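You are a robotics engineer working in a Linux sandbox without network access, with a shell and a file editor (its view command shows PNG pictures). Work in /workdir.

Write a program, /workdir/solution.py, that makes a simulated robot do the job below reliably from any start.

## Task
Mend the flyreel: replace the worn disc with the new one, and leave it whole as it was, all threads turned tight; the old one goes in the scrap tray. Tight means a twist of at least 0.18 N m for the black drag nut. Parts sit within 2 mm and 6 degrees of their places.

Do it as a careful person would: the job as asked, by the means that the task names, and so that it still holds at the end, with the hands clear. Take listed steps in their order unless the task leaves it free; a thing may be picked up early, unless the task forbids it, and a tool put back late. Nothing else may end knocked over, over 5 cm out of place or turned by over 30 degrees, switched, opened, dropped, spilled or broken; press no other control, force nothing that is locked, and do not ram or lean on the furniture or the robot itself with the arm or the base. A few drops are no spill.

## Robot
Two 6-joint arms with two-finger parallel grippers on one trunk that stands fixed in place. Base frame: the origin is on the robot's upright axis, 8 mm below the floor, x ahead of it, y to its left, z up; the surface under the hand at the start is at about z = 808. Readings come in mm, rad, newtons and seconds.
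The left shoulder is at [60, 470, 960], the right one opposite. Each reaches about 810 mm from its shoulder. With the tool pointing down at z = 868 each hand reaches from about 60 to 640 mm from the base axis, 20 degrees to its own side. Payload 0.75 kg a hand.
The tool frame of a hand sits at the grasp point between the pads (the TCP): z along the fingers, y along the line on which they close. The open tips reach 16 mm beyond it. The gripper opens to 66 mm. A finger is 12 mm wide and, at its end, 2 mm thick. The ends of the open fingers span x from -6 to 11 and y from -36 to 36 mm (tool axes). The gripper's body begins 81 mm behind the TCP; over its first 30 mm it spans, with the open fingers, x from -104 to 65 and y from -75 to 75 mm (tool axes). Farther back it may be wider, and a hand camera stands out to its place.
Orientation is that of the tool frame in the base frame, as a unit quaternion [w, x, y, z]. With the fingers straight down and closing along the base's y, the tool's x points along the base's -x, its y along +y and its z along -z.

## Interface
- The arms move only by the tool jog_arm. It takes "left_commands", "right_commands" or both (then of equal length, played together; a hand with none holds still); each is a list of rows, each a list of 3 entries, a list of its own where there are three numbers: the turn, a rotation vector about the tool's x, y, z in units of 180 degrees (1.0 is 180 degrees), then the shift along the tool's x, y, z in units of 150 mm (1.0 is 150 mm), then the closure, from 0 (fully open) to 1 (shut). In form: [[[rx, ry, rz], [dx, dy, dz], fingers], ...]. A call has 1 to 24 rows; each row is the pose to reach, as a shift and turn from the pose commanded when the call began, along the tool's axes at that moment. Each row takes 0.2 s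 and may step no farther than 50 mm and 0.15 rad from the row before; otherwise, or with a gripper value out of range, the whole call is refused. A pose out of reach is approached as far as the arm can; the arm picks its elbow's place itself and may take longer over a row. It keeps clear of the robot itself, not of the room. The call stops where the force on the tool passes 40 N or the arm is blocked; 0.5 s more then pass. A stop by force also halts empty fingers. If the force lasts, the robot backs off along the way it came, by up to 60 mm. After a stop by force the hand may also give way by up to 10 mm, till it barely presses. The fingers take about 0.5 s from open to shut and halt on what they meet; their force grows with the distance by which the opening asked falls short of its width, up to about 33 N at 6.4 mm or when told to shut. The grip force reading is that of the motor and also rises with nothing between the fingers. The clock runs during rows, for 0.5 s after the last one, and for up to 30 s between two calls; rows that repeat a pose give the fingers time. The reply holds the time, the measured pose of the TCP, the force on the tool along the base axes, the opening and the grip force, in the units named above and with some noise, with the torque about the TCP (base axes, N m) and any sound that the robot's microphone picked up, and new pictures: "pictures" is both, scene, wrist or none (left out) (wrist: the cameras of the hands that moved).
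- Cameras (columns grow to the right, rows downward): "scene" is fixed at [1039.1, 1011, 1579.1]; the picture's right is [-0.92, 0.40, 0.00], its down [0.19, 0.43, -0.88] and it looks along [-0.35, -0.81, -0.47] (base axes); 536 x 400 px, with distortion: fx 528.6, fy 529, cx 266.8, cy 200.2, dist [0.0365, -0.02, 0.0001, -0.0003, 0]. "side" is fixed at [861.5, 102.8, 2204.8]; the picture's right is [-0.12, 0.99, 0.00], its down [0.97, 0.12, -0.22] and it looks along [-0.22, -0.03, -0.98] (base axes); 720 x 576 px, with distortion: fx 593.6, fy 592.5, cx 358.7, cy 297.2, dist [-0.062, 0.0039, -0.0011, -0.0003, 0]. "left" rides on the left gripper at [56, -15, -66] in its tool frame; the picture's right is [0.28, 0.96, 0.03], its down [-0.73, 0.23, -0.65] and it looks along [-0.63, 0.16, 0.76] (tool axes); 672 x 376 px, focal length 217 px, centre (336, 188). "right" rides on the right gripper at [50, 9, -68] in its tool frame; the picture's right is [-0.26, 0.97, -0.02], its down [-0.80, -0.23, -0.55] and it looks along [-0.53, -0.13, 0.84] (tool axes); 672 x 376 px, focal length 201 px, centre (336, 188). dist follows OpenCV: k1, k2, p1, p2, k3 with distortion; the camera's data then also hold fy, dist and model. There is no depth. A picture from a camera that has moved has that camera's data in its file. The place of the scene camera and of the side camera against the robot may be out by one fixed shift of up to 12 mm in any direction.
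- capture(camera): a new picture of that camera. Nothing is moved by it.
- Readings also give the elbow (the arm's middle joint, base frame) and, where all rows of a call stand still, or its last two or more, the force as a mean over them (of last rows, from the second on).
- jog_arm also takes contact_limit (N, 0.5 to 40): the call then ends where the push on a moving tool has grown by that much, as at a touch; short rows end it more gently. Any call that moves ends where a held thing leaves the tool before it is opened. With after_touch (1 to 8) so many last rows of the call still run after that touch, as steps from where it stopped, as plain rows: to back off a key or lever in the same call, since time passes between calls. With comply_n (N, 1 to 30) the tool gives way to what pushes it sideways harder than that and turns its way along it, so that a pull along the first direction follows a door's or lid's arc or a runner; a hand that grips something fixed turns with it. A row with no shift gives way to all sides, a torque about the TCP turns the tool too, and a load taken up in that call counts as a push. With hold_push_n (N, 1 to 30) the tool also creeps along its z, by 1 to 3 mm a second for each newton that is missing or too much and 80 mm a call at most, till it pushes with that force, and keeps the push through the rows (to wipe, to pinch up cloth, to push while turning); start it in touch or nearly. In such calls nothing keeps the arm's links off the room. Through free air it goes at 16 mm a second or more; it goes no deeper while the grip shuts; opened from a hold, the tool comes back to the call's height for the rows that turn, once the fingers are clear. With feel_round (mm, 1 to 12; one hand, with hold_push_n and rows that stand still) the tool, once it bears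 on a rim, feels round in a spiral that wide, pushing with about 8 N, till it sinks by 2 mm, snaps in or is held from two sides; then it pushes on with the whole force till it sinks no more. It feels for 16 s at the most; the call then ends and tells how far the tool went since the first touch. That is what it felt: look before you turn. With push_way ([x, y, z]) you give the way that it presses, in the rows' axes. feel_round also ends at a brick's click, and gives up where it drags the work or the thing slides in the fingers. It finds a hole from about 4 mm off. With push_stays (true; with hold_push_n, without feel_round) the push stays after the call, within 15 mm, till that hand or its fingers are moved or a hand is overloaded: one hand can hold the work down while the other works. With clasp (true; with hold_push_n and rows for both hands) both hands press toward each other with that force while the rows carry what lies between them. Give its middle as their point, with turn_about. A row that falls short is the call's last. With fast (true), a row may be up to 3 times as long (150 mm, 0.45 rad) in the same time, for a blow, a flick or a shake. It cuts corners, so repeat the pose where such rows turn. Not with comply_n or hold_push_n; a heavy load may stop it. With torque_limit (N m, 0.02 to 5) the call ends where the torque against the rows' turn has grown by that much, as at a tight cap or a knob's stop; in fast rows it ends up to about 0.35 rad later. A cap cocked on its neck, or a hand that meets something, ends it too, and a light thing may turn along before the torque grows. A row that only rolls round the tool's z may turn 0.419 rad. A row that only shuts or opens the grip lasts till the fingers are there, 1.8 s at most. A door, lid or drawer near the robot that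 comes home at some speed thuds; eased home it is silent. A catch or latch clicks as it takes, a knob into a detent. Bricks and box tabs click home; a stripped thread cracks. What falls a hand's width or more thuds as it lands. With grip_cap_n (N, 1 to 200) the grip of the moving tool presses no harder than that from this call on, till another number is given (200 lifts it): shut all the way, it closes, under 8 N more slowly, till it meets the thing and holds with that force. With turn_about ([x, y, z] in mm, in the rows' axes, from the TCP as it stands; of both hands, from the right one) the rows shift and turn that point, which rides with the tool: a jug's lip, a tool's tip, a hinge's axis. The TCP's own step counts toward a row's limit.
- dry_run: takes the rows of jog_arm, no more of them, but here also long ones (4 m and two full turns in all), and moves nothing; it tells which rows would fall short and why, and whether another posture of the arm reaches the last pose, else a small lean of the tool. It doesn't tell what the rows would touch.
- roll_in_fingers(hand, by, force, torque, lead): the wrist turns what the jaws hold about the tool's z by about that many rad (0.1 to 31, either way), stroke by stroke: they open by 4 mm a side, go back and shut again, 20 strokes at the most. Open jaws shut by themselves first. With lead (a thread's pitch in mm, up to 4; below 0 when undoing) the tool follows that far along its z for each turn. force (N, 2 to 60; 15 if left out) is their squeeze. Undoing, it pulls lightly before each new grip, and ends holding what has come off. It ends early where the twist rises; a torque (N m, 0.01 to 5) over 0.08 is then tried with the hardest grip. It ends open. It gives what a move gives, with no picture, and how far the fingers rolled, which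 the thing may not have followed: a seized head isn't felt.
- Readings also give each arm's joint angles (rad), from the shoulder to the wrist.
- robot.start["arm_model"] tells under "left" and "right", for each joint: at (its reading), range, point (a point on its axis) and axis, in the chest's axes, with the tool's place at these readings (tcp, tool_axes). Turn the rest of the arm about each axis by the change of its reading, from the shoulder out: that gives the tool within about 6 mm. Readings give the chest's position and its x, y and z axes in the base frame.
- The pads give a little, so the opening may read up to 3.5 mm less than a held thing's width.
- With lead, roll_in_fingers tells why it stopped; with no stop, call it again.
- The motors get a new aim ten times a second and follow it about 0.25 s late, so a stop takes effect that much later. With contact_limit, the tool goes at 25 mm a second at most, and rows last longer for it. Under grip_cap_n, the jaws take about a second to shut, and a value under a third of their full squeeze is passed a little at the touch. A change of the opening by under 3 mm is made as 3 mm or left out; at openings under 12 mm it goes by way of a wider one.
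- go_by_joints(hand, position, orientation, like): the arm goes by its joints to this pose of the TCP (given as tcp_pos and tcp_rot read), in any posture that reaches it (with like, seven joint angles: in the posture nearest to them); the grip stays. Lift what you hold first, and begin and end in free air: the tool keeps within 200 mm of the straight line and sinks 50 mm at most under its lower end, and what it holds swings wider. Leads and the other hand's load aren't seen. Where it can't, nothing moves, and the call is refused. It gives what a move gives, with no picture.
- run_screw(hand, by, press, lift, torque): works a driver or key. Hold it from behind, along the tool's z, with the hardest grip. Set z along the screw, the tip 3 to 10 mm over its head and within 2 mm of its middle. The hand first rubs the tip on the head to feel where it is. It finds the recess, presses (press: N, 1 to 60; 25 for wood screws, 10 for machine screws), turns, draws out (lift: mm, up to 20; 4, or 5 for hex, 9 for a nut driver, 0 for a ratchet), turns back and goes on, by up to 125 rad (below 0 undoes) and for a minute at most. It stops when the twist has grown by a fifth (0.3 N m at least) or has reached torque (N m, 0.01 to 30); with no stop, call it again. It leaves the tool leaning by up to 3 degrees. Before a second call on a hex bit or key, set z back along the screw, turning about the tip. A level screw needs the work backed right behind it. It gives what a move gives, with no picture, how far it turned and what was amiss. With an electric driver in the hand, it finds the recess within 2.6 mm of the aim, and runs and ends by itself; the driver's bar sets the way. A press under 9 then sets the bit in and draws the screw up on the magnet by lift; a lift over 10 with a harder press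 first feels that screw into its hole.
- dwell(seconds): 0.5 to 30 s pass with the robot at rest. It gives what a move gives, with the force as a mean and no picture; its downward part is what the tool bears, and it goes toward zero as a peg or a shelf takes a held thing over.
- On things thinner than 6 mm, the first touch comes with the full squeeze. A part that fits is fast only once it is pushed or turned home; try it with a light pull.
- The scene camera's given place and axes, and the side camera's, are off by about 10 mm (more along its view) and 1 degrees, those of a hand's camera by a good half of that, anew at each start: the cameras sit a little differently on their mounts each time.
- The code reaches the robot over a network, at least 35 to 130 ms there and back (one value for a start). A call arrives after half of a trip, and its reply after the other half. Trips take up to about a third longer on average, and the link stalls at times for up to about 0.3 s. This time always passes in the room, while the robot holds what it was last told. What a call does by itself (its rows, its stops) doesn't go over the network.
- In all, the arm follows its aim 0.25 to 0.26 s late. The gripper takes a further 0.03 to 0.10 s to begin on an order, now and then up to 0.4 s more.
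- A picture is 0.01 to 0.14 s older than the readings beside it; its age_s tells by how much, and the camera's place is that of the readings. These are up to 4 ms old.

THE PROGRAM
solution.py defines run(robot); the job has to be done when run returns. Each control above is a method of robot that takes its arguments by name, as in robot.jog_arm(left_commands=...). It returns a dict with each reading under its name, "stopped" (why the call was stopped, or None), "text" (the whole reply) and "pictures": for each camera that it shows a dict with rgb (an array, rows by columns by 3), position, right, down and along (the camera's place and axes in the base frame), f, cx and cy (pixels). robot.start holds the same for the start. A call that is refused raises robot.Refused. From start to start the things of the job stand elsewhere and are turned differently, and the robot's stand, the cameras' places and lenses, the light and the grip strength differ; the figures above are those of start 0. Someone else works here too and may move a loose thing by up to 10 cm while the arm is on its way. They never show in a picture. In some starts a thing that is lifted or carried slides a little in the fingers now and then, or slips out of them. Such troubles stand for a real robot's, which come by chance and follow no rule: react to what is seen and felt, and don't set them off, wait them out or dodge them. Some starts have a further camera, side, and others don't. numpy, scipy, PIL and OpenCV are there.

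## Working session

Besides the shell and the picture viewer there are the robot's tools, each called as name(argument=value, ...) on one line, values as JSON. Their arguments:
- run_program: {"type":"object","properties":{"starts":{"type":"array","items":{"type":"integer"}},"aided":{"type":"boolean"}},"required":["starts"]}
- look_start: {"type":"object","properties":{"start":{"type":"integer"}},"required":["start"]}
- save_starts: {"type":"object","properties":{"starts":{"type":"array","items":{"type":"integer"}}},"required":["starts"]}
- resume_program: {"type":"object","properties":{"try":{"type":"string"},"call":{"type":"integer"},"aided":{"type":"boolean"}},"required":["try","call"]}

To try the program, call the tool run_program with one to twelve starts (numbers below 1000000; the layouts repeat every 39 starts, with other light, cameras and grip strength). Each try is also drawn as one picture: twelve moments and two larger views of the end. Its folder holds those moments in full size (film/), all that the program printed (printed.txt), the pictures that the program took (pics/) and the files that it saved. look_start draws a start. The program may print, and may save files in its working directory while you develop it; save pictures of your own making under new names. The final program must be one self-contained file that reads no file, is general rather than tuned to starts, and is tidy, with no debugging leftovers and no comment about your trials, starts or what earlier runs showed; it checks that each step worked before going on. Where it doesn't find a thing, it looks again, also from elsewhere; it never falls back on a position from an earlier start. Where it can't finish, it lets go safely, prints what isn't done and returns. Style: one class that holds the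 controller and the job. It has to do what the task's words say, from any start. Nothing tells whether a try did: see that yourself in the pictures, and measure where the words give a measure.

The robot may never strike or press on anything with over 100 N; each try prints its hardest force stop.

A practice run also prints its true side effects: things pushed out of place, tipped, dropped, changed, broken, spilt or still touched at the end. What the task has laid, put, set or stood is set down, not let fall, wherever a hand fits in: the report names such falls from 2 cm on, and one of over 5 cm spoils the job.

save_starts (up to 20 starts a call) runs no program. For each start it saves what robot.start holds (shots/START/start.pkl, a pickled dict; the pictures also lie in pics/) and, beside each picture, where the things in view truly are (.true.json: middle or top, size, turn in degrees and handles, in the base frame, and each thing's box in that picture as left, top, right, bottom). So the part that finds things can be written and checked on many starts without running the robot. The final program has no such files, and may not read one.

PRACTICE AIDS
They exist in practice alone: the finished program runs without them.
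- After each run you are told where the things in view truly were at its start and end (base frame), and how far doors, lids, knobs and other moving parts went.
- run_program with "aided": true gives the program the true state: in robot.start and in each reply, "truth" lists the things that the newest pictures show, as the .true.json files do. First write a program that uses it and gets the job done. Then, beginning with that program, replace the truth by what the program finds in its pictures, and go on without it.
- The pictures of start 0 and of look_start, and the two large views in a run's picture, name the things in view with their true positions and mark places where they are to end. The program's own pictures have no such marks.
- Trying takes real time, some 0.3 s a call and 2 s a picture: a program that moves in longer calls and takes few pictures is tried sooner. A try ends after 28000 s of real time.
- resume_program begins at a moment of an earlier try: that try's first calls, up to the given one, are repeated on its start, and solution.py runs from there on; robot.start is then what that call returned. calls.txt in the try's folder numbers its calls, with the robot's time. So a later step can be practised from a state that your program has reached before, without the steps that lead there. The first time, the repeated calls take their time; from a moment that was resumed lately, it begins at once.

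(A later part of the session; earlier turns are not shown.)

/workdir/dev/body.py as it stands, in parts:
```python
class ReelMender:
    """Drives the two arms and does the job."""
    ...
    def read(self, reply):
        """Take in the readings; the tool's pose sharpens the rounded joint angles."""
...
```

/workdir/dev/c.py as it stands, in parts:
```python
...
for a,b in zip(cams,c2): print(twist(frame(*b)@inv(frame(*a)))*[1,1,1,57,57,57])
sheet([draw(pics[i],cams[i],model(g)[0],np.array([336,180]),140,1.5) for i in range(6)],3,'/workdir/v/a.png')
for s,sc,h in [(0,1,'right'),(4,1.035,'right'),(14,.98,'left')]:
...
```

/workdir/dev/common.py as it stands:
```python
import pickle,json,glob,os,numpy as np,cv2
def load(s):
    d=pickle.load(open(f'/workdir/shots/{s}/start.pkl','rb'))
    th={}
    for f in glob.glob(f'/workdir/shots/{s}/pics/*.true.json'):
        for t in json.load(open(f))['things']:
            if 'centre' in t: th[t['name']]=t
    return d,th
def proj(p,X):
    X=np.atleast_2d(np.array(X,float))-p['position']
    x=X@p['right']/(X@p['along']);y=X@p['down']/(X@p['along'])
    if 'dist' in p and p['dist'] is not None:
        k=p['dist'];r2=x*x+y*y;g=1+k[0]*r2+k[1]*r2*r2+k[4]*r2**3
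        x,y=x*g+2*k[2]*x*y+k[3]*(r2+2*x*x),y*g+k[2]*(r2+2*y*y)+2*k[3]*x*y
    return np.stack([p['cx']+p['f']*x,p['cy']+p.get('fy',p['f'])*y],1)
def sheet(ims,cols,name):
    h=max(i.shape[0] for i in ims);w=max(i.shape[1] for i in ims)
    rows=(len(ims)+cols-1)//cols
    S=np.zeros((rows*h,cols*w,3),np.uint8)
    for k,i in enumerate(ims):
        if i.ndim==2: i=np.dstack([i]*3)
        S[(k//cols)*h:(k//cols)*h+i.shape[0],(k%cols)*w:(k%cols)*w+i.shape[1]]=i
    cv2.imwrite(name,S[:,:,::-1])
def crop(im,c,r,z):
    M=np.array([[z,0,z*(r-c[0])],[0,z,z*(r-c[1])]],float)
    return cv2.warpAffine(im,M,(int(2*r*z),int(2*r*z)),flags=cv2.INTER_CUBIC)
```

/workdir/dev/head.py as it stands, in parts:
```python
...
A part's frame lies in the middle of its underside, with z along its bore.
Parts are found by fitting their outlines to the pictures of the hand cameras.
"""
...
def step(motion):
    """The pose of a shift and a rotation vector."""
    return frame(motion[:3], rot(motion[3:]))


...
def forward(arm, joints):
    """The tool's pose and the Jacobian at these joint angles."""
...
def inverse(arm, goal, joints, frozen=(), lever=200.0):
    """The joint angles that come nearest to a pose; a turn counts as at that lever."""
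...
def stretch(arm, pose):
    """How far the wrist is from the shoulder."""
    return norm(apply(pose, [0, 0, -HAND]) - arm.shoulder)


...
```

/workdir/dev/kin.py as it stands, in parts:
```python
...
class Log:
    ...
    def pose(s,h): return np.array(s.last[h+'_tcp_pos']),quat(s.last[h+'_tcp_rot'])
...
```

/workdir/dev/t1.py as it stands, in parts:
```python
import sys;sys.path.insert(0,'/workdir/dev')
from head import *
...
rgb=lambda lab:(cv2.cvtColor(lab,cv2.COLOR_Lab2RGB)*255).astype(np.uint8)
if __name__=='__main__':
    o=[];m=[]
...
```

```bash
cd /workdir && cut -c1-190 runs/023_start0/out.txt
```

```text
[0 0s] survey(left)
[7 7s] survey(right)
[14 17s] hunt(spool)
[14]  scan(.., spool, 805.00) -> [439.1  37.4 803.7] 
[20]  fit() -> share 0.87 seen 1.00 [434.9  45.3 810.9] tilt 1.5 
[20]  fit() -> share 0.88 seen 1.00 [434.8  45.2 810.9] tilt 1.5 
[22]  fit() -> share 0.92 seen 0.99 [429.4  43.8 810. ] tilt 0.7 
[22]  fit() -> share 0.93 seen 0.99 [429.4  43.8 810. ] tilt 0.7 
[24]  fit() -> share 0.95 seen 1.00 [428.3  45.4 814.9] tilt 0.7 
[24]  fit() -> share 0.95 seen 1.00 [428.3  45.4 814.9] tilt 0.7 
[26]  fit() -> share 0.90 seen 0.97 [425.9  43.3 818.2] tilt 0.2 
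[26]  fit() -> share 0.90 seen 0.97 [425.8  43.2 818.2] tilt 0.1 
[28]  fit() -> share 0.91 seen 1.00 [424.1  42.  821.1] tilt 0.2 
[28]  fit() -> share 0.93 seen 1.00 [424.1  42.1 821.1] tilt 0.3 
[30]  fit() -> share 0.95 seen 1.00 [424.4  42.6 819.8] tilt 0.4 
[30]  fit() -> share 0.95 seen 1.00 [424.4  42.6 819.8] tilt 0.4 
[30]  fit() -> share 1.00 seen 1.00 [0.2 0.3 2.5] tilt 0.2 
[30] calibrate(right) -> None scale 0.998 spool [424.   41.9 822.8] [ 0.  0. -0.  0. -0.  0.] [10.  5.] [-0.   0.2 -0.1  0.8  0.2 -0.3] [13.5  6.1]
[38]  fit() -> share 0.95 seen 1.00 [424.6  44.5 817.6] tilt 1.2 
[38]  fit() -> share 0.95 seen 1.00 [424.5  44.5 817.6] tilt 1.2 
[40]  fit() -> share 0.96 seen 0.93 [422.6  36.6 824.2] tilt 0.3 
[40]  fit() -> share 0.95 seen 0.93 [422.7  36.6 824.2] tilt 0.3 
[42]  fit() -> share 0.95 seen 0.98 [428.6  38.2 822.8] tilt 0.4 
[42]  fit() -> share 0.94 seen 0.98 [428.6  38.2 822.7] tilt 0.5 
[44]  fit() -> share 0.93 seen 0.99 [429.2  38.  822.6] tilt 0.1 
[44]  fit() -> share 0.93 seen 0.99 [429.2  38.  822.6] tilt 0.1 
[46]  fit() -> share 0.94 seen 1.00 [428.9  37.8 822.7] tilt 0.3 
[46]  fit() -> share 0.94 seen 1.00 [428.9  37.8 822.7] tilt 0.4 
[48]  fit() -> share 0.95 seen 1.00 [429.4  37.9 822.7] tilt 0.1 
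[48]  fit() -> share 0.94 seen 1.00 [429.4  37.9 822.7] tilt 0.1 
[48]  fit() -> share 1.00 seen 1.00 [-0.2 -0.2  1.4] tilt 0.2 
[48] calibrate(left) -> None scale 0.997 spool [429.6  37.5 823.6] [-0.1 -0.  -0.1  0.5 -1.1 -4.8] [10.8  6.2] [-0.7  0.1 -0.   0.9  0.2 -0.5] [13.5  6.1]
[48 80s] hunt(new disc)
[48]  scan(.., new disc, 813.58) -> [ 399.5 -151.9  828.4] 
[48 80s] hunt_tray()
   tray share 0.98 seen 1.00 [398.  160.  808.6] tilt 0.0
[48 80s] unscrew()
[50]   fit() -> share 0.93 seen 1.00 [429.5  37.6 823.9] tilt 0.2 
[50]  gauge_nut(.) -> 48.60 
[56]    fit() -> share 0.83 seen 0.70 [429.8  37.3 824.1] tilt 0.2 
[56]   gauge_nut(.) -> 48.71 
[60]  grip_nut(-2.85) -> 48.71 at [430.   37.6 886.4] w 25.2 F [14.6, -16.8, 4.5] lean [-0.3  0.4]
[65]    fit() -> share 0.87 seen 0.74 [429.2  36.1 823.8] tilt 0.3 
[65]   gauge_nut(.) -> 49.43 
[67]  grip_nut(-2.85) -> 49.43 at [428.4  37.  883.2] w 25.6 F [17.3, -20.1, 1.2] lean [-0.4  0.2]
[72]    fit() -> share 0.88 seen 0.75 [428.3  35.3 823.8] tilt 0.4 
[72]   gauge_nut(.) -> 50.24 
[75]  grip_nut(-2.85) -> 50.24 at [428.8  36.1 887. ] w 25.2 F [-1.0, 0.5, 0.4] lean [-0.2  0.1]
[80]    fit() -> share 0.90 seen 0.76 [429.   36.3 824. ] tilt 0.2 
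[80]   gauge_nut(.) -> 51.36 
[83]  grip_nut(-2.85) -> 51.36 at [428.5  36.7 890.1] w 25.2 F [-15.2, 16.5, 0.1] lean [-0.4  0.2]
[88]    fit() -> share 0.83 seen 0.78 [428.8  35.9 824. ] tilt 0.2 
[88]   gauge_nut(.) -> 52.10 
[90]  grip_nut(-2.85) -> 52.10 at [428.2  36.6 888.4] w 25.2 F [0.4, -0.5, -0.9] lean [-0.4  0.2]
[95]    fit() -> share 0.86 seen 0.75 [429.4  35.8 823.8] tilt 0.2 
[95]   gauge_nut(.) -> 52.21 
[97]  grip_nut(-2.85) -> 52.21 at [429.6  36.4 888.6] w 25.6 F [7.6, -8.9, 1.6] lean [-0.1 -0. ]
      TRUE new 408,-153,817 y-52 t0; spool 426,38,846 y0 t0; nut 425,38,876 y111 t0; frame 433,38,843 y179 t0; tray 395,160,820 y-93 t0
[101] unscrew() -> True 
[102 169s] carry(drag nut, bench)
[102 169s]  survey(left)
[112]  free_spot(drag nut, .., 0.20) -> [322.   38.  808.6] 
[112 179s]  locate(left, drag nut)
[114]   fit() -> share 0.77 seen 1.00 [428.7  36.8 866.9] tilt 0.2 
[114 182s]  grasp(left, drag nut, 0.00)
[123]   fit() -> share 0.70 seen 0.57 [429.   36.7 867. ] tilt 0.2 
[123]  grasp(left, drag nut, 0.00) -> None w 25.2 in hand [ 0.5 -0.2 20. ]
[123 191s]  set_down(left, [322.   38.  808.6])
[127]    fit() -> share 0.93 seen 0.57 [324.3  37.4 858.4] tilt 0.6 
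[127]   check_hold(left) -> . [ 0.8  0.2 20.2] [0.1 0. ]
[129]   lower(left, [322.3  37.2 828.8]) -> 0.34 at [321.5  37.8 829.2] w 25.2 F [2.1, -2.3, 8.7]
      TRUE new 408,-153,817 y-52 t0; spool 425,38,846 y-1 t0; nut 318,40,817 y101 t0; frame 433,38,843 y179 t0; tray 395,160,820 y-93 t0
[131] carry(drag nut, bench) -> True 
[132 200s] carry(spool, bench)
[132 200s]  survey(left)
[142]  free_spot(spool, .., 0.20) -> [318.  -58.  808.6] 
[142 211s]  locate(left, spool)
[144]   fit() -> share 0.95 seen 0.99 [428.2  36.9 824. ] tilt 0.2 
[144 214s]  grasp(left, spool, 0.11)
[149]   fit() -> share 0.93 seen 0.77 [428.4  36.9 823.6] tilt 0.2 
[154]   fit() -> share 0.86 seen 0.53 [427.5  37.6 823.7] tilt 0.6 
[154]  grasp(left, spool, 0.11) -> None w 29.2 in hand [ 4.7 -0.2 44.6]
[154 222s]  set_down(left, [318.  -58.  808.6])
[158]    fit() -> share 0.87 seen 0.53 [319.3 -59.1 855.6] tilt 0.6 
[158]   check_hold(left) -> . [ 4.5 -0.1 44.8] [-7.  0.]
[161]   lower(left, [317.6 -57.1 853.6]) -> 0.80 at [318.9 -59.7 854.4] w 29.6 F [2.9, -5.7, 8.3]
      TRUE new 408,-153,817 y-52 t0; spool 322,-64,832 y-15 t0; nut 318,40,817 y101 t0; worn 424,39,826 y178 t0; frame 431,39,843 y178 t0; tray 395,160,820 y-93 t0
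[163] carry(spool, bench) -> True 
[164 234s] carry(worn disc, tray)
[164 234s]  locate(left, worn disc)
[169]   fit() -> share 0.81 seen 1.00 [427.   38.4 819.1] tilt 0.3 
[169 240s]  grasp(left, worn disc, 0.00)
[174]   fit() -> share 0.72 seen 0.82 [427.   38.2 819.5] tilt 0.4 
[179]   fit() -> share 0.72 seen 0.51 [427.8  38.2 819.7] tilt 0.5 
[179]  grasp(left, worn disc, 0.00) -> None w 19.6 in hand [ 0.3  0.2 20.3]
[179 248s]  lay_in_tray(left)
[183]    fit() -> share 0.89 seen 0.51 [397.5 159.6 897.6] tilt 2.0 
[183]   check_hold(left) -> . [ 0.4  0.2 20.5] [ 1.5 -0.5]
   tray share 0.93 seen 0.31 [396.  162.  808.6] tilt 0.0
[183 253s]   set_down(left, [396.  162.  812.6])
[185]     fit() -> share 0.79 seen 0.51 [397.  160.  858.1] tilt 1.2 
[185]    check_hold(left) -> . [-0.3  0.2 20.5] [ 2.1 -0.9]
[188]    lower(left, [396.4 161.8 833. ]) -> 1.10 at [398.1 162.  834.1] w 19.6 F [0.4, -0.9, 11.4]
      TRUE new 408,-153,817 y-52 t0; spool 322,-64,832 y-15 t0; nut 318,40,817 y101 t0; worn 394,165,821 y-174 t0; tray 395,160,820 y-93 t0; frame 430,40,844 y175 t2
[190] carry(worn disc, tray) -> True 
[194] fit() -> share 0.57 seen 0.92 [426.2  40.8 813.8] tilt 0.0 
[194 266s] carry(new disc, reel)
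[194 266s]  survey(right)
[201]  free_spot(new disc, .., 0.20) -> None 
[201 276s]  locate(right, new disc)
[203]   fit() -> share 0.69 seen 1.00 [ 408.  -155.8  816.8] tilt 0.3 
[203] carry(new disc, reel) !!! TypeError("'NoneType' object is not subscriptable")
      TRUE new 408,-153,817 y-52 t0; spool 322,-64,832 y-15 t0; nut 318,40,817 y101 t0; worn 394,165,821 y-174 t0; frame 430,40,844 y175 t2; tray 395,160,820 y-93 t0
Traceback (most recent call last):
  File "solution.py", line 1040, in run
    try: ReelMender(robot).run()
         ~~~~~~~~~~~~~~~~~~~~~^^
  File "solution.py", line 966, in run
    self.bring(self.new, "reel")
    ~~~~~~~~~~^^^^^^^^^^^^^^^^^^
  File "solution.py", line 954, in bring
    if self.carry(part, target):
       ~~~~~~~~~~^^^^^^^^^^^^^^
  File "solution.py", line 999, in g
    try: r = f(*a, **k) if static else f(self, *a, **k)
                                       ~^^^^^^^^^^^^^^^
  File "solution.py", line 943, in carry
    self.grasp(arm, part, max(self.lean_for(arm, part, part.pose[:3, 3]), self.lean_for(arm, part, goal)))
                                                                          ~~~~~~~~~~~~~^^^^^^^^^^^^^^^^^
  File "solution.py", line 762, in lean_for
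    over = np.r_[place[:2], self.reel[2, 3] + SPINDLE * self.scale + 12 + part.grasp]
                 ~~~~~^^^^
TypeError: 'NoneType' object is not subscriptable
real 247.57549214363098 cpu 12.653724776
```

View /workdir/runs/023_start0/film.png

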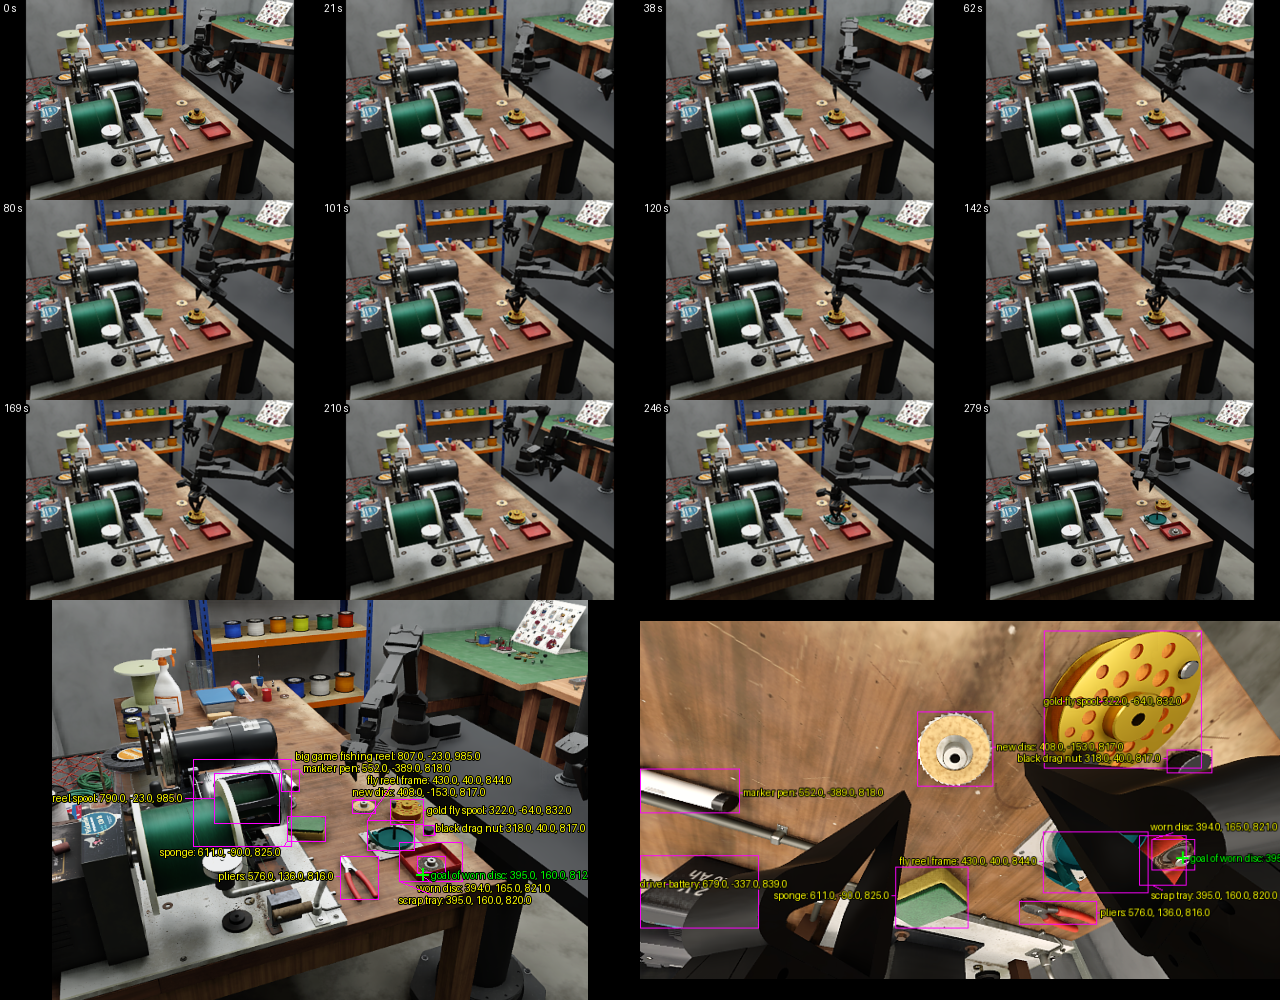

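```bash
cd /workdir && cat > dev/pics.py <<'E'
import sys;sys.path.insert(0,'/workdir/dev')
from common import *
def log(run):
    l=pickle.load(open(glob.glob(f'/workdir/runs/{run}*/log.pkl')[0] if '_' not in run else f'/workdir/runs/{run}/log.pkl','rb'))
    return l
def pic(l,i):
    p=dict(list(l[i][2]['pictures'].values())[0]); p['rgb']=cv2.imdecode(p['rgb'],1); return p
if __name__=='__main__':
    l=log(sys.argv[1]); ims=[]
    for a in sys.argv[2:]:
        i=int(a)
        while not l[i][2].get('pictures'): i-=1
        im=pic(l,i)['rgb'].copy(); cv2.putText(im,str(i),(5,20),0,0.7,(255,255,0),2); ims.append(im)
    if len(ims)==1: ims=[cv2.resize(ims[0],None,fx=2,fy=2,interpolation=cv2.INTER_CUBIC)]
    sheet(ims,min(2,len(ims)),'/workdir/v/a.png')
E
python dev/pics.py 023 169 179 194 203; ls runs/023_start0
```

```text
calls.txt
film
film.png
log.pkl
out.txt
pics
printed.txt
solution.py
```

View /workdir/v/a.png

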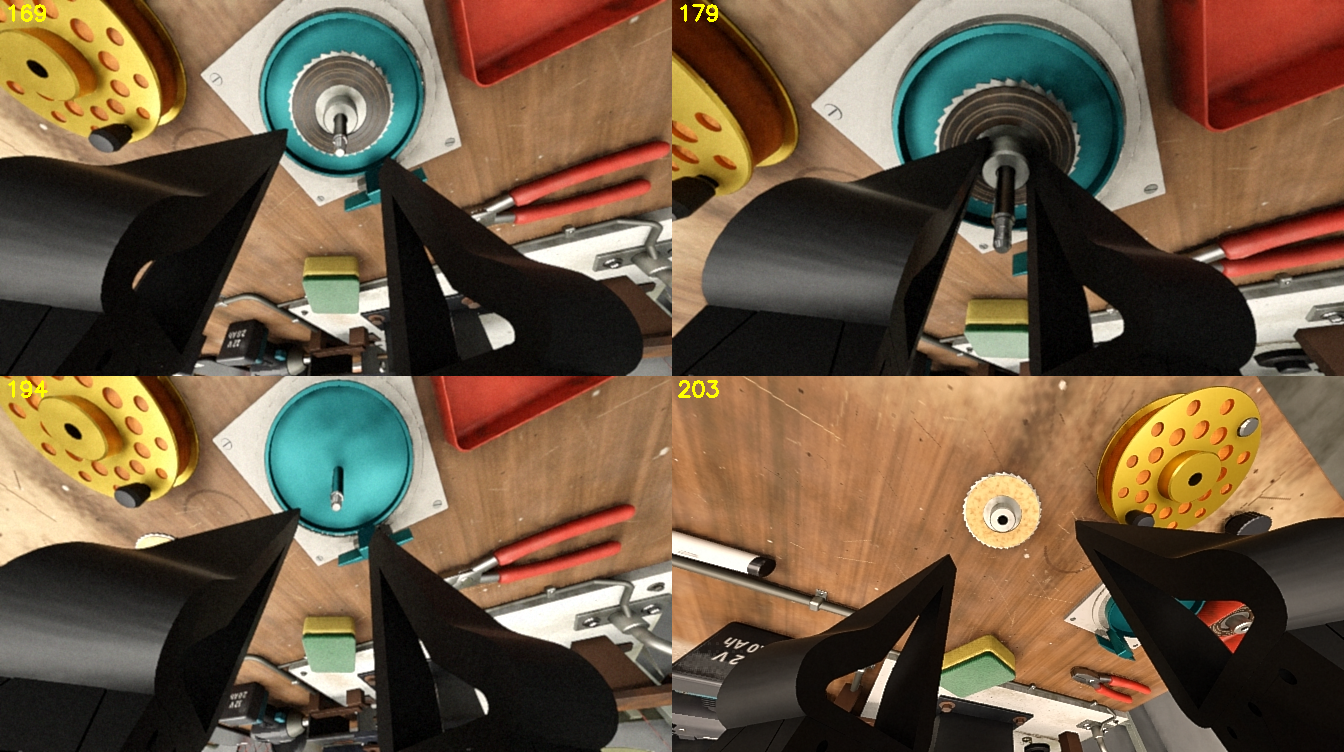

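```bash
cd /workdir && cat > dev/calls.py <<'E'
from pics import *
from scipy.spatial.transform import Rotation as R
np.set_printoptions(suppress=True,precision=1,linewidth=220)
l=log(sys.argv[1]);h=sys.argv[2]
for i in range(int(sys.argv[3]),int(sys.argv[4])+1):
    n,k,r=l[i]
    if n=='capture': continue
    rows=k.get(h+'_commands'); q=r[h+'_tcp_rot']; M=R.from_quat(q[1:]+q[:1]).as_matrix()
    print(i,n,len(rows) if rows else '', (np.array(rows[-1][1])*150) if rows else '', '%.2f'%rows[-1][2] if rows else '', r[h+'_tcp_pos'],'lean',np.degrees(M[:2,2]),'q',[r[h+'_joint angles'][j] for j in (0,1,3,4,5,6)],'F',r[h+'_ft_force'],'Tz',r[h+'_ft_torque'][2],'w',r[h+'_width'])
E
python dev/calls.py 023 left 145 160;  python dev/calls.py 023 left 172 183
```

```text
145 jog_arm 1 [ 0.4 -0.6 -4.3] 0.00 [430.3, 40.3, 920.7] lean [0.2 1. ] q [0.864, 0.885, 0.63, -0.014, 1.639, 0.08] F [-14.6, 17.4, -3.2] Tz 0.03 w 66.0
146 jog_arm 2 [0. 0. 0.] 0.33 [429.8, 41.2, 918.3] lean [0.2 1.3] q [0.864, 0.885, 0.639, -0.016, 1.634, 0.077] F [-13.1, 14.6, -4.1] Tz 0.02 w 44.0
147 jog_arm 3 [ 2.2 -4.4 25.3] 0.33 [427.5, 39.8, 883.1] lean [ 3.4 -3.1] q [0.867, 0.782, 0.951, -0.01, 1.328, 0.086] F [14.4, -16.8, -0.7] Tz -0.02 w 44.0
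148 jog_arm 1 [-2.  -0.1 -8. ] 0.33 [425.3, 40.4, 885.9] lean [ 2.8 -3. ] q [0.867, 0.78, 0.944, -0.005, 1.346, 0.08] F [0.4, -0.6, -6.6] Tz 0.02 w 44.0
150 jog_arm 3 [ 4.3  2.4 21. ] 0.33 [426.4, 40.9, 870.3] lean [ 3.8 -3.7] q [0.867, 0.775, 1.007, -0.01, 1.267, 0.086] F [12.7, -15.8, -0.9] Tz 0.03 w 44.0
151 jog_arm 1 [0.6 1.1 1.4] 0.33 [425.9, 41.8, 867.6] lean [ 3.9 -3.6] q [0.867, 0.775, 1.019, -0.01, 1.257, 0.086] F [12.9, -16.2, -1.8] Tz 0.03 w 44.0
152 jog_arm 1 [ 0.  -0.8  3.5] 0.33 [426.2, 41.3, 867.6] lean [ 4.  -3.9] q [0.867, 0.771, 1.025, -0.01, 1.248, 0.086] F [12.2, -14.5, 1.5] Tz -0.01 w 44.0
153 jog_arm 2 [0. 0. 0.] 1.00 [425.6, 42.0, 867.8] lean [ 3.9 -3.7] q [0.867, 0.771, 1.023, -0.01, 1.255, 0.086] F [-3.3, 3.6, -0.3] Tz 0.04 w 29.2
155 jog_arm 8 [ -7.8   0.1 -69.5] 1.00 [425.0, 43.3, 926.5] lean [ 3.5 -3.2] q [0.867, 0.737, 0.89, -0.01, 1.435, 0.087] F [-0.2, -1.2, -5.9] Tz 0.02 w 29.2
156 jog_arm 6 [  11.  -144.9   10.9] 1.00 [318.2, -51.9, 932.3] lean [ 4.  -5.4] q [1.119, 0.817, 0.726, -0.021, 1.484, 0.08] F [-10.4, 19.4, -4.7] Tz 0.02 w 29.2
157 jog_arm 4 [ 6.2 -2.7 38. ] 1.00 [317.8, -53.8, 899.8] lean [ 3.6 -5.1] q [1.121, 0.841, 0.787, -0.019, 1.407, 0.093] F [2.3, -3.2, 3.6] Tz 0.01 w 29.2
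159 jog_arm 2 [ 3.1  0.9 16.7] 1.00 [314.9, -52.8, 882.2] lean [ 2.8 -5. ] q [1.119, 0.843, 0.843, -0.007, 1.356, 0.082] F [1.8, -4.3, 2.1] Tz 0.04 w 29.2
160 jog_arm 1 [-0.9  2.  -0. ] 1.00 [315.9, -51.9, 879.5] lean [ 3.  -4.7] q [1.119, 0.845, 0.846, -0.01, 1.353, 0.086] F [-6.5, 12.2, -1.4] Tz 0.03 w 29.2
172 jog_arm 3 [ 4.4  3.1 37.1] 0.49 [425.7, 41.0, 861.4] lean [-0.4  1.2] q [0.867, 0.89, 0.819, -0.009, 1.454, 0.08] F [1.6, -3.9, 3.6] Tz -0.01 w 33.2
173 jog_arm 1 [ 1.7  0.8 -0. ] 0.49 [424.7, 43.1, 858.9] lean [-0.9  1.7] q [0.867, 0.895, 0.82, -0.009, 1.461, 0.084] F [-5.3, 5.3, 0.4] Tz 0.01 w 33.2
175 jog_arm 4 [-2.  -0.5 19.1] 0.49 [425.5, 42.0, 842.7] lean [-0.3  1.1] q [0.866, 0.901, 0.862, -0.007, 1.398, 0.084] F [2.7, -2.5, 3.1] Tz 0.05 w 33.2
176 jog_arm 1 [ 0.5 -1.3  2. ] 0.49 [425.5, 42.1, 840.4] lean [-0.4  1.2] q [0.866, 0.904, 0.866, -0.007, 1.393, 0.084] F [0.5, -1.9, 3.2] Tz 0.01 w 33.2
177 jog_arm 1 [-2.3  0.6 -7.9] 0.49 [426.1, 42.2, 839.5] lean [-0.2  1.1] q [0.866, 0.904, 0.867, -0.01, 1.389, 0.084] F [6.5, -7.4, 3.6] Tz -0.01 w 33.2
178 jog_arm 2 [0. 0. 0.] 1.00 [426.0, 41.9, 839.7] lean [-0.2  1.1] q [0.867, 0.902, 0.867, -0.01, 1.388, 0.084] F [6.9, -7.6, 1.4] Tz 0.02 w 19.6
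180 jog_arm 9 [ -0.4   0.7 -73.9] 1.00 [424.7, 44.6, 897.5] lean [-0.9  1.8] q [0.866, 0.867, 0.742, -0.01, 1.567, 0.082] F [0.4, -1.7, -6.9] Tz 0.02 w 19.6
181 jog_arm 2 [-2.6 -1.2 -8.2] 1.00 [426.5, 42.9, 907.7] lean [-0.1  1. ] q [0.866, 0.857, 0.726, -0.01, 1.573, 0.084] F [4.3, -5.1, -5.0] Tz -0.03 w 19.6
182 jog_arm 5 [108.8  66.6  -0.7] 1.00 [395.4, 163.1, 917.9] lean [-0.2  1.2] q [0.747, 0.407, 1.485, -0.012, 1.267, 0.086] F [10.3, -9.2, -0.5] Tz 0.06 w 19.6
```

```bash
cd /workdir && cat > dev/lag.py <<'E'
from pics import *
sys.path.insert(0,'/workdir')
import importlib.util
exec(open('/workdir/dev/head.py').read()+open('/workdir/dev/body.py').read())
np.set_printoptions(suppress=True,precision=0,linewidth=220,formatter={'float':lambda x:'%5.0f'%x})
def lags(run,h):
    l=log(run)
    m=ReelMender(Bag(start=l[0][2]));arm=m.arms[h=='right']
    cmd=arm.pose.copy();aim=arm.joints.copy();o=[]
    for i in range(1,len(l)):
        n,k,r=l[i]
        if n=='capture': continue
        q0=arm.joints.copy();m.read(r)
        rows=k.get(h+'_commands')
        if not rows: continue
        a0=aim.copy()
        for row in rows:
            a1=aim.copy()
            c=cmd@step(np.r_[np.array(row[1])*150,np.array(row[0])*np.pi]);aim=inverse(arm,c,aim)
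        cmd=c
        if r['stopped']: cmd=arm.pose.copy();aim=arm.joints.copy()
        o.append((i,len(rows),aim-a0,aim-a1,arm.joints-q0,aim-arm.joints,arm.joints.copy(),r))
    return o
if __name__=='__main__':
    for i,n,da,dl,dq,lag,q,r in lags(sys.argv[1],sys.argv[2]):
        if int(sys.argv[3])<=i<=int(sys.argv[4]): print('%3d %2d'%(i,n),'dq',dq[:5]*1e3,'lag',lag*1e3,'q %.2f %.2f'%tuple(q[1:3]))
E
python dev/lag.py 023 left 31 60;python dev/lag.py 023 left 113 200
```

```text
 33 16 dq [  504   992  -677   -14  -615] lag [    8     5    -6     2    -6    -0] q 0.40 1.40
 34  4 dq [   26   -37    35    38   -33] lag [    5   -23    15     1   -11     6] q 0.36 1.43
 35  4 dq [  -17    27   -30   -39    29] lag [   -3     5    -4     1    -1    -3] q 0.39 1.40
 36  4 dq [   20   -28    37    35   -35] lag [    2   -22     9     6    -6    -3] q 0.36 1.44
 37  4 dq [  -19    28   -34   -33    33] lag [   -4     5    -7    -1     0    -9] q 0.39 1.41
 39 12 dq [  -49    86   -21     5    28] lag [   -5     3     1     0    -7     4] q 0.48 1.38
 41  9 dq [   19   -94   185    -4  -282] lag [    6   -22    11    -4    -3     6] q 0.38 1.57
 43 20 dq [   93   -19    51   -70  -103] lag [    4   -17     9    -0    -5    -6] q 0.36 1.62
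 45 11 dq [  -44   265  -512    60   594] lag [   -1     2    -0    -0    -1    -4] q 0.63 1.11
 47 10 dq [   -7  -177   313    -9  -311] lag [   -3   -24     9    -0     1     0] q 0.45 1.42
 49 20 dq [  -18   410  -763    16   689] lag [   -4     2     2     1    -1     1] q 0.86 0.66
 51  1 dq [   -0     3    -9    -2     6] lag [   -2   -12    16     1   -10    -3] q 0.87 0.65
 52  2 dq [    0     0    -0    -2    -0] lag [   -2   -12    17     2    -9    -3] q 0.87 0.65
 53  3 dq [    1    13    41    -1   -48] lag [   -2     1    22     2    -8    -4] q 0.88 0.69
 54  3 dq [   -0    14    42     0   -47] lag [   -4    -8    39     2   -21    -4] q 0.89 0.73
 55  9 dq [   -3     0    26     3   -19] lag [   -2    -9    15    -1    -5    -7] q 0.89 0.76
 57  1 dq [    1     1   -22    -5    17] lag [    3   -11     4    -0    -3    -2] q 0.89 0.74
 58  1 dq [    1    -0    -7     1     5] lag [    3   -11     6     4    -3    -2] q 0.89 0.73
 59  1 dq [   -1     0    -4     0     6] lag [    1   -21    16     2   -11    -4] q 0.89 0.73
 60  2 dq [    0    -2     3     0    -5] lag [    1   -19    12     2    -6    -4] q 0.89 0.73
113 11 dq [  -23   534  -433   232    44] lag [   -3    11   -18     2    10    -8] q 0.83 0.67
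115  1 dq [    0     5   -14    -0    14] lag [   -1    -5     2     0    -6    -6] q 0.84 0.65
116  2 dq [   -0    -1     1    -0    -1] lag [   -1    -4     1     0    -6    -6] q 0.84 0.66
117  3 dq [    0    48    12     5   -27] lag [    2     2    19     2    -7    -3] q 0.89 0.67
118  1 dq [    0    13    -8    -0    24] lag [    2   -11    26     4   -18    -4] q 0.90 0.66
119  1 dq [   -0     2   -11     6    -4] lag [    3   -15    16    -1   -10    -2] q 0.90 0.65
120  3 dq [    0   -15    85    -1   -75] lag [    4   -38    34    -9   -21    -2] q 0.89 0.73
121  1 dq [   -0    -0     8    -0   -13] lag [    2   -27    20    -7    -7    -5] q 0.89 0.74
122  2 dq [    1    -0     1    -4    -1] lag [    2   -27    19    -3    -6     0] q 0.89 0.74
124  3 dq [    0    -6   -60    -1    68] lag [    2   -36    18    -2   -13     0] q 0.88 0.68
125  5 dq [  163  -298   564    -6  -265] lag [    2   -24     8     1    -5    -0] q 0.58 1.25
126  3 dq [   -3    30    29     1   -68] lag [   -1     4    14     6    -8    -5] q 0.61 1.28
128  2 dq [    1    26    24     4   -47] lag [    3     5    13     6    -1    -6] q 0.64 1.30
129  7 dq [    1    39    36     0   -69] lag [    3    11     9     6    -3    -4] q 0.68 1.34
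130  1 dq [   -0     1    -1    -0     2] lag [    1    -7     8     4    -1    -4] q 0.68 1.33
131  2 dq [   -0    -0     0    -0    -0] lag [    1    -7     8     5    -1    -6] q 0.68 1.33
133  7 dq [   -0   -60   -59     1   131] lag [    1   -28    -2     4     3    -6] q 0.62 1.28
134  1 dq [   -0   -10    -5     1     6] lag [    1   -29     0     2    -1    -6] q 0.61 1.27
135 12 dq [   39  -521    91    -0   409] lag [   -5    -5   -23     2    14    -5] q 0.08 1.36
136  1 dq [    1    -0    -0     0     3] lag [   -7     6   -17     2     9    -7] q 0.08 1.36
137  2 dq [    1     0     0     0     0] lag [   -8     6   -17     2     9    -7] q 0.08 1.36
139  5 dq [ -181   199  -268   -64    28] lag [    2    19   -24    -6     6    -4] q 0.28 1.09
141  3 dq [    0    21    -1  -173  -166] lag [   -1     9     6    -6    -7    -8] q 0.30 1.09
143 11 dq [  -22   571  -433   231    50] lag [    1    13   -21     3    11    -7] q 0.88 0.66
145  1 dq [   -0     9   -31     2    23] lag [    3    -7    16    -1   -14    -3] q 0.89 0.63
146  2 dq [    0    -1     9    -2    -4] lag [    3    -6     7     1   -10     0] q 0.88 0.64
147  3 dq [    2  -103   312     6  -306] lag [    5   -33    24     4   -15    -1] q 0.78 0.95
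148  1 dq [    0    -2    -7     5    18] lag [    4   -32     4    -1    -7    -1] q 0.78 0.94
150  3 dq [   -0    -5    63    -5   -79] lag [    4   -29    19    -4   -12     1] q 0.78 1.01
151  1 dq [   -0    -1    12    -0   -10] lag [    0   -28    12     0    -6    -5] q 0.77 1.02
152  1 dq [    0    -3     6     0    -9] lag [    2   -15    -1    -2     5    -3] q 0.77 1.02
153  2 dq [    0     0    -2    -0     7] lag [    2   -16     1    -2    -1    -3] q 0.77 1.02
155  8 dq [   -0   -35  -134    -0   180] lag [    3   -31    -6    -1    -4    -5] q 0.74 0.89
156  6 dq [  252    80  -164   -11    50] lag [    6     8   -19    -1     6     2] q 0.82 0.73
157  4 dq [    1    24    62     2   -76] lag [    4     5     4    10    -3     1] q 0.84 0.79
159  2 dq [   -1     2    55    13   -52] lag [    0    10    -6     6     4    -1] q 0.84 0.84
160  1 dq [   -1     3     3    -4    -3] lag [    1     7   -10    -1     3     2] q 0.85 0.85
161  6 dq [    0    34    23    -4   -65] lag [   -0    -0    14     3    -8     2] q 0.88 0.87
162  1 dq [   -0     2   -26    -1    19] lag [    3    -5    10     2   -13     1] q 0.88 0.84
163  2 dq [    0     1    -5    -2    -3] lag [    2    -7    14     4   -11    -1] q 0.88 0.84
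165  6 dq [   -1    -6  -112     2   134] lag [    3   -36    11     2    -8    -2] q 0.88 0.73
166  2 dq [   -0   -17    -5     0     1] lag [    5   -35    14    -0    -6     1] q 0.86 0.72
167  6 dq [ -257    -3     2    10   139] lag [    4     7   -12     3     7    -0] q 0.86 0.72
168  3 dq [   10    28     9    -6   -31] lag [    2     4    10    -0    -4    -5] q 0.88 0.73
170  1 dq [    0     1     3     1    -4] lag [   -0    -8     0     1     2    -3] q 0.89 0.73
171  2 dq [    0    -1     1     0    -2] lag [   -0    -7    -1     1     4    -3] q 0.89 0.74
172  3 dq [   -3     5    83     1   -87] lag [   -3    -2    22    -0    -8     1] q 0.89 0.82
173  1 dq [   -1     4     1    -0     8] lag [   -2    -6    21    -3    -6     0] q 0.89 0.82
175  4 dq [   -0     6    42     2   -63] lag [   -2    -2    24    -5   -13     0] q 0.90 0.86
176  1 dq [   -0     2     3     0    -5] lag [    2    -4    27    -7   -15     0] q 0.90 0.87
177  1 dq [    0     1     1    -3    -4] lag [   -0   -16    20    -2    -9    -2] q 0.90 0.87
178  2 dq [    1    -1     1    -0    -1] lag [   -1   -15    19    -2    -8    -2] q 0.90 0.87
180  9 dq [   -1   -36  -126     0   179] lag [    1   -33    -3    -2    -1    -0] q 0.87 0.74
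181  2 dq [   -0   -10   -16    -0     6] lag [    3   -28    -5    -2    -2    -0] q 0.86 0.73
182  5 dq [ -119  -451   759    -2  -306] lag [   -3   -16     5    -2    -7    -5] q 0.41 1.48
184  2 dq [   -7    60    43    15   -80] lag [   -4     9     0    -1     3    -2] q 0.47 1.53
186  2 dq [   -1    30     6     1   -20] lag [   -7     9     2     2     6    -6] q 0.50 1.53
187  7 dq [   -6    45    30     6   -74] lag [   -3    13     6     1     1     3] q 0.54 1.56
188  2 dq [   -0     0     0     0    -3] lag [    1    18     8    -4    -4    -1] q 0.54 1.56
189  1 dq [    0     1    -0    -0     6] lag [   -5    -3    -3     1     2     3] q 0.54 1.56
190  2 dq [   -0    -0    -0     2     1] lag [   -4    -3    -3    -1     1     2] q 0.54 1.56
192 10 dq [   -4  -100   -97     2   202] lag [   -0   -20    -6    -4     1     6] q 0.44 1.47
193  6 dq [  138   440  -796   -24   311] lag [    1    11   -17    -5     6    -2] q 0.88 0.67
195 18 dq [ -479 -1489  1379     7    86] lag [    0    15    -9    -7     8     3] q -0.61 2.05
```

```bash
cd /workdir && cat > dev/lag2.py <<'E'
from lag import *
import matplotlib; matplotlib.use('Agg'); import matplotlib.pyplot as plt
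E
python - <<'E'
import sys;sys.path.insert(0,'/workdir/dev')
from lag import *
l=log('023');m=ReelMender(Bag(start=l[0][2]));arm=m.arms[0]
S=lambda q:stretch(arm,forward(arm,q)[0])
rows=[]
for i,n,da,dl,dq,lag,q,r in lags('023','left'):
    if q[2]<1.1 and (i<59 or i>112):
        aim=q+lag
        rows.append((i,n,q[2],S(aim)-S(aim-da),S(aim)-S(aim-dl),S(aim)-S(q),1e3*(lag[1]+lag[2]+lag[4]),1e3*(lag[1]+.45*lag[2]),1e3*dq[1],1e3*dq[2],r['left_ft_force'][0]))
for r in rows: print('%3d %2d q3 %.2f  move %6.1f last %5.1f lagS %5.1f | pitch %4.0f  elev %4.0f | dq2 %4.0f dq3 %4.0f  F %.0f'%r)
E
```

```text
 49 20 q3 0.66  move   95.4 last   4.6 lagS  -0.1 | pitch    3  elev    3 | dq2  410 dq3 -763  F -15
 51  1 q3 0.65  move   -0.4 last  -0.4 lagS  -1.1 | pitch   -5  elev   -5 | dq2    3 dq3   -9  F 3
 52  2 q3 0.65  move    0.0 last   0.0 lagS  -1.2 | pitch   -5  elev   -5 | dq2    0 dq3   -0  F 1
 53  3 q3 0.69  move   -3.5 last  -0.9 lagS  -1.7 | pitch   15  elev   11 | dq2   13 dq3   41  F 2
 54  3 q3 0.73  move   -4.8 last  -1.5 lagS  -3.2 | pitch   10  elev   10 | dq2   14 dq3   42  F 3
 55  9 q3 0.76  move   -0.0 last   0.0 lagS  -1.2 | pitch    0  elev   -3 | dq2    0 dq3   26  F 5
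 57  1 q3 0.74  move    2.7 last   2.7 lagS  -0.4 | pitch   -9  elev   -9 | dq2    1 dq3  -22  F -9
 58  1 q3 0.73  move    0.4 last   0.4 lagS  -0.5 | pitch   -8  elev   -8 | dq2   -0 dq3   -7  F -10
113 11 q3 0.67  move   47.0 last   6.2 lagS   1.3 | pitch    2  elev    3 | dq2  534 dq3 -433  F -15
115  1 q3 0.65  move   -0.4 last  -0.4 lagS  -0.1 | pitch   -9  elev   -4 | dq2    5 dq3  -14  F -12
116  2 q3 0.66  move    0.0 last   0.0 lagS  -0.1 | pitch   -9  elev   -4 | dq2   -1 dq3    1  F -6
117  3 q3 0.67  move   -2.1 last  -0.4 lagS  -1.4 | pitch   14  elev   10 | dq2   48 dq3   12  F 3
118  1 q3 0.66  move    0.0 last   0.0 lagS  -1.9 | pitch   -2  elev    1 | dq2   13 dq3   -8  F -15
119  1 q3 0.65  move    1.5 last   1.5 lagS  -1.1 | pitch   -9  elev   -8 | dq2    2 dq3  -11  F 3
120  3 q3 0.73  move   -8.0 last  -2.3 lagS  -2.9 | pitch  -25  elev  -23 | dq2  -15 dq3   85  F 17
121  1 q3 0.74  move    0.5 last   0.5 lagS  -1.6 | pitch  -14  elev  -18 | dq2   -0 dq3    8  F 14
122  2 q3 0.74  move    0.0 last   0.0 lagS  -1.6 | pitch  -14  elev  -19 | dq2   -0 dq3    1  F 8
124  3 q3 0.68  move    4.9 last   1.5 lagS  -1.3 | pitch  -31  elev  -28 | dq2   -6 dq3  -60  F -2
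139  5 q3 1.09  move   40.3 last   9.0 lagS   3.2 | pitch    1  elev    8 | dq2  199 dq3 -268  F -8
141  3 q3 1.09  move   -3.9 last  -1.3 lagS  -0.8 | pitch    9  elev   12 | dq2   21 dq3   -1  F 2
143 11 q3 0.66  move   45.9 last   6.6 lagS   1.4 | pitch    3  elev    4 | dq2  571 dq3 -433  F -14
145  1 q3 0.63  move   -0.4 last  -0.4 lagS  -1.1 | pitch   -5  elev    0 | dq2    9 dq3  -31  F -15
146  2 q3 0.64  move    0.0 last   0.0 lagS  -0.5 | pitch   -9  elev   -3 | dq2   -1 dq3    9  F -13
147  3 q3 0.95  move  -30.2 last  -9.8 lagS  -2.7 | pitch  -24  elev  -22 | dq2 -103 dq3  312  F 14
148  1 q3 0.94  move    3.0 last   3.0 lagS  -0.5 | pitch  -34  elev  -30 | dq2   -2 dq3   -7  F 0
150  3 q3 1.01  move   -9.0 last  -2.5 lagS  -2.2 | pitch  -23  elev  -21 | dq2   -5 dq3   63  F 13
151  1 q3 1.02  move   -0.6 last  -0.6 lagS  -1.4 | pitch  -22  elev  -23 | dq2   -1 dq3   12  F 13
152  1 q3 1.02  move    0.8 last   0.8 lagS   0.1 | pitch  -10  elev  -16 | dq2   -3 dq3    6  F 12
153  2 q3 1.02  move    0.0 last   0.0 lagS  -0.1 | pitch  -16  elev  -15 | dq2    0 dq3   -2  F -3
155  8 q3 0.89  move   15.9 last   2.2 lagS   0.6 | pitch  -42  elev  -34 | dq2  -35 dq3 -134  F -0
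156  6 q3 0.73  move   15.7 last   5.0 lagS   1.5 | pitch   -5  elev   -1 | dq2   80 dq3 -164  F -10
157  4 q3 0.79  move   -7.1 last  -1.3 lagS  -0.4 | pitch    7  elev    7 | dq2   24 dq3   62  F 2
159  2 q3 0.84  move   -4.1 last  -2.0 lagS   0.6 | pitch    7  elev    7 | dq2    2 dq3   55  F 2
160  1 q3 0.85  move   -0.0 last  -0.0 lagS   0.9 | pitch    1  elev    3 | dq2    3 dq3    3  F -6
161  6 q3 0.87  move   -4.6 last  -0.7 lagS  -1.4 | pitch    5  elev    6 | dq2   34 dq3   23  F 3
162  1 q3 0.84  move    3.0 last   3.0 lagS  -0.9 | pitch   -9  elev   -1 | dq2    2 dq3  -26  F -9
163  2 q3 0.84  move    0.0 last   0.0 lagS  -1.4 | pitch   -3  elev   -0 | dq2    1 dq3   -5  F -2
165  6 q3 0.73  move   10.4 last   1.9 lagS  -0.9 | pitch  -34  elev  -32 | dq2   -6 dq3 -112  F 0
166  2 q3 0.72  move    0.2 last   0.1 lagS  -1.1 | pitch  -27  elev  -29 | dq2  -17 dq3   -5  F 7
167  6 q3 0.72  move    1.9 last   2.7 lagS   0.9 | pitch    2  elev    1 | dq2   -3 dq3    2  F -14
168  3 q3 0.73  move   -2.5 last  -0.4 lagS  -0.8 | pitch   10  elev    8 | dq2   28 dq3    9  F 0
170  1 q3 0.73  move    0.5 last   0.5 lagS  -0.0 | pitch   -6  elev   -8 | dq2    1 dq3    3  F 3
171  2 q3 0.74  move    0.0 last   0.0 lagS   0.1 | pitch   -4  elev   -8 | dq2   -1 dq3    1  F 11
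172  3 q3 0.82  move   -9.3 last  -2.8 lagS  -2.1 | pitch   12  elev    8 | dq2    5 dq3   83  F 2
173  1 q3 0.82  move    0.0 last   0.0 lagS  -2.0 | pitch    9  elev    3 | dq2    4 dq3    1  F -5
175  4 q3 0.86  move   -4.5 last  -1.0 lagS  -2.4 | pitch    9  elev    9 | dq2    6 dq3   42  F 3
176  1 q3 0.87  move   -0.7 last  -0.7 lagS  -2.7 | pitch    8  elev    8 | dq2    2 dq3    3  F 0
177  1 q3 0.87  move    0.6 last   0.6 lagS  -2.0 | pitch   -5  elev   -7 | dq2    1 dq3    1  F 6
178  2 q3 0.87  move    0.0 last   0.0 lagS  -1.9 | pitch   -4  elev   -7 | dq2   -1 dq3    1  F 7
180  9 q3 0.74  move   13.6 last   1.8 lagS   0.2 | pitch  -37  elev  -34 | dq2  -36 dq3 -126  F 0
181  2 q3 0.73  move    1.5 last   0.7 lagS   0.4 | pitch  -35  elev  -30 | dq2  -10 dq3  -16  F 4
193  6 q3 0.67  move  101.2 last  17.4 lagS   1.2 | pitch   -1  elev    3 | dq2  440 dq3 -796  F -13
```

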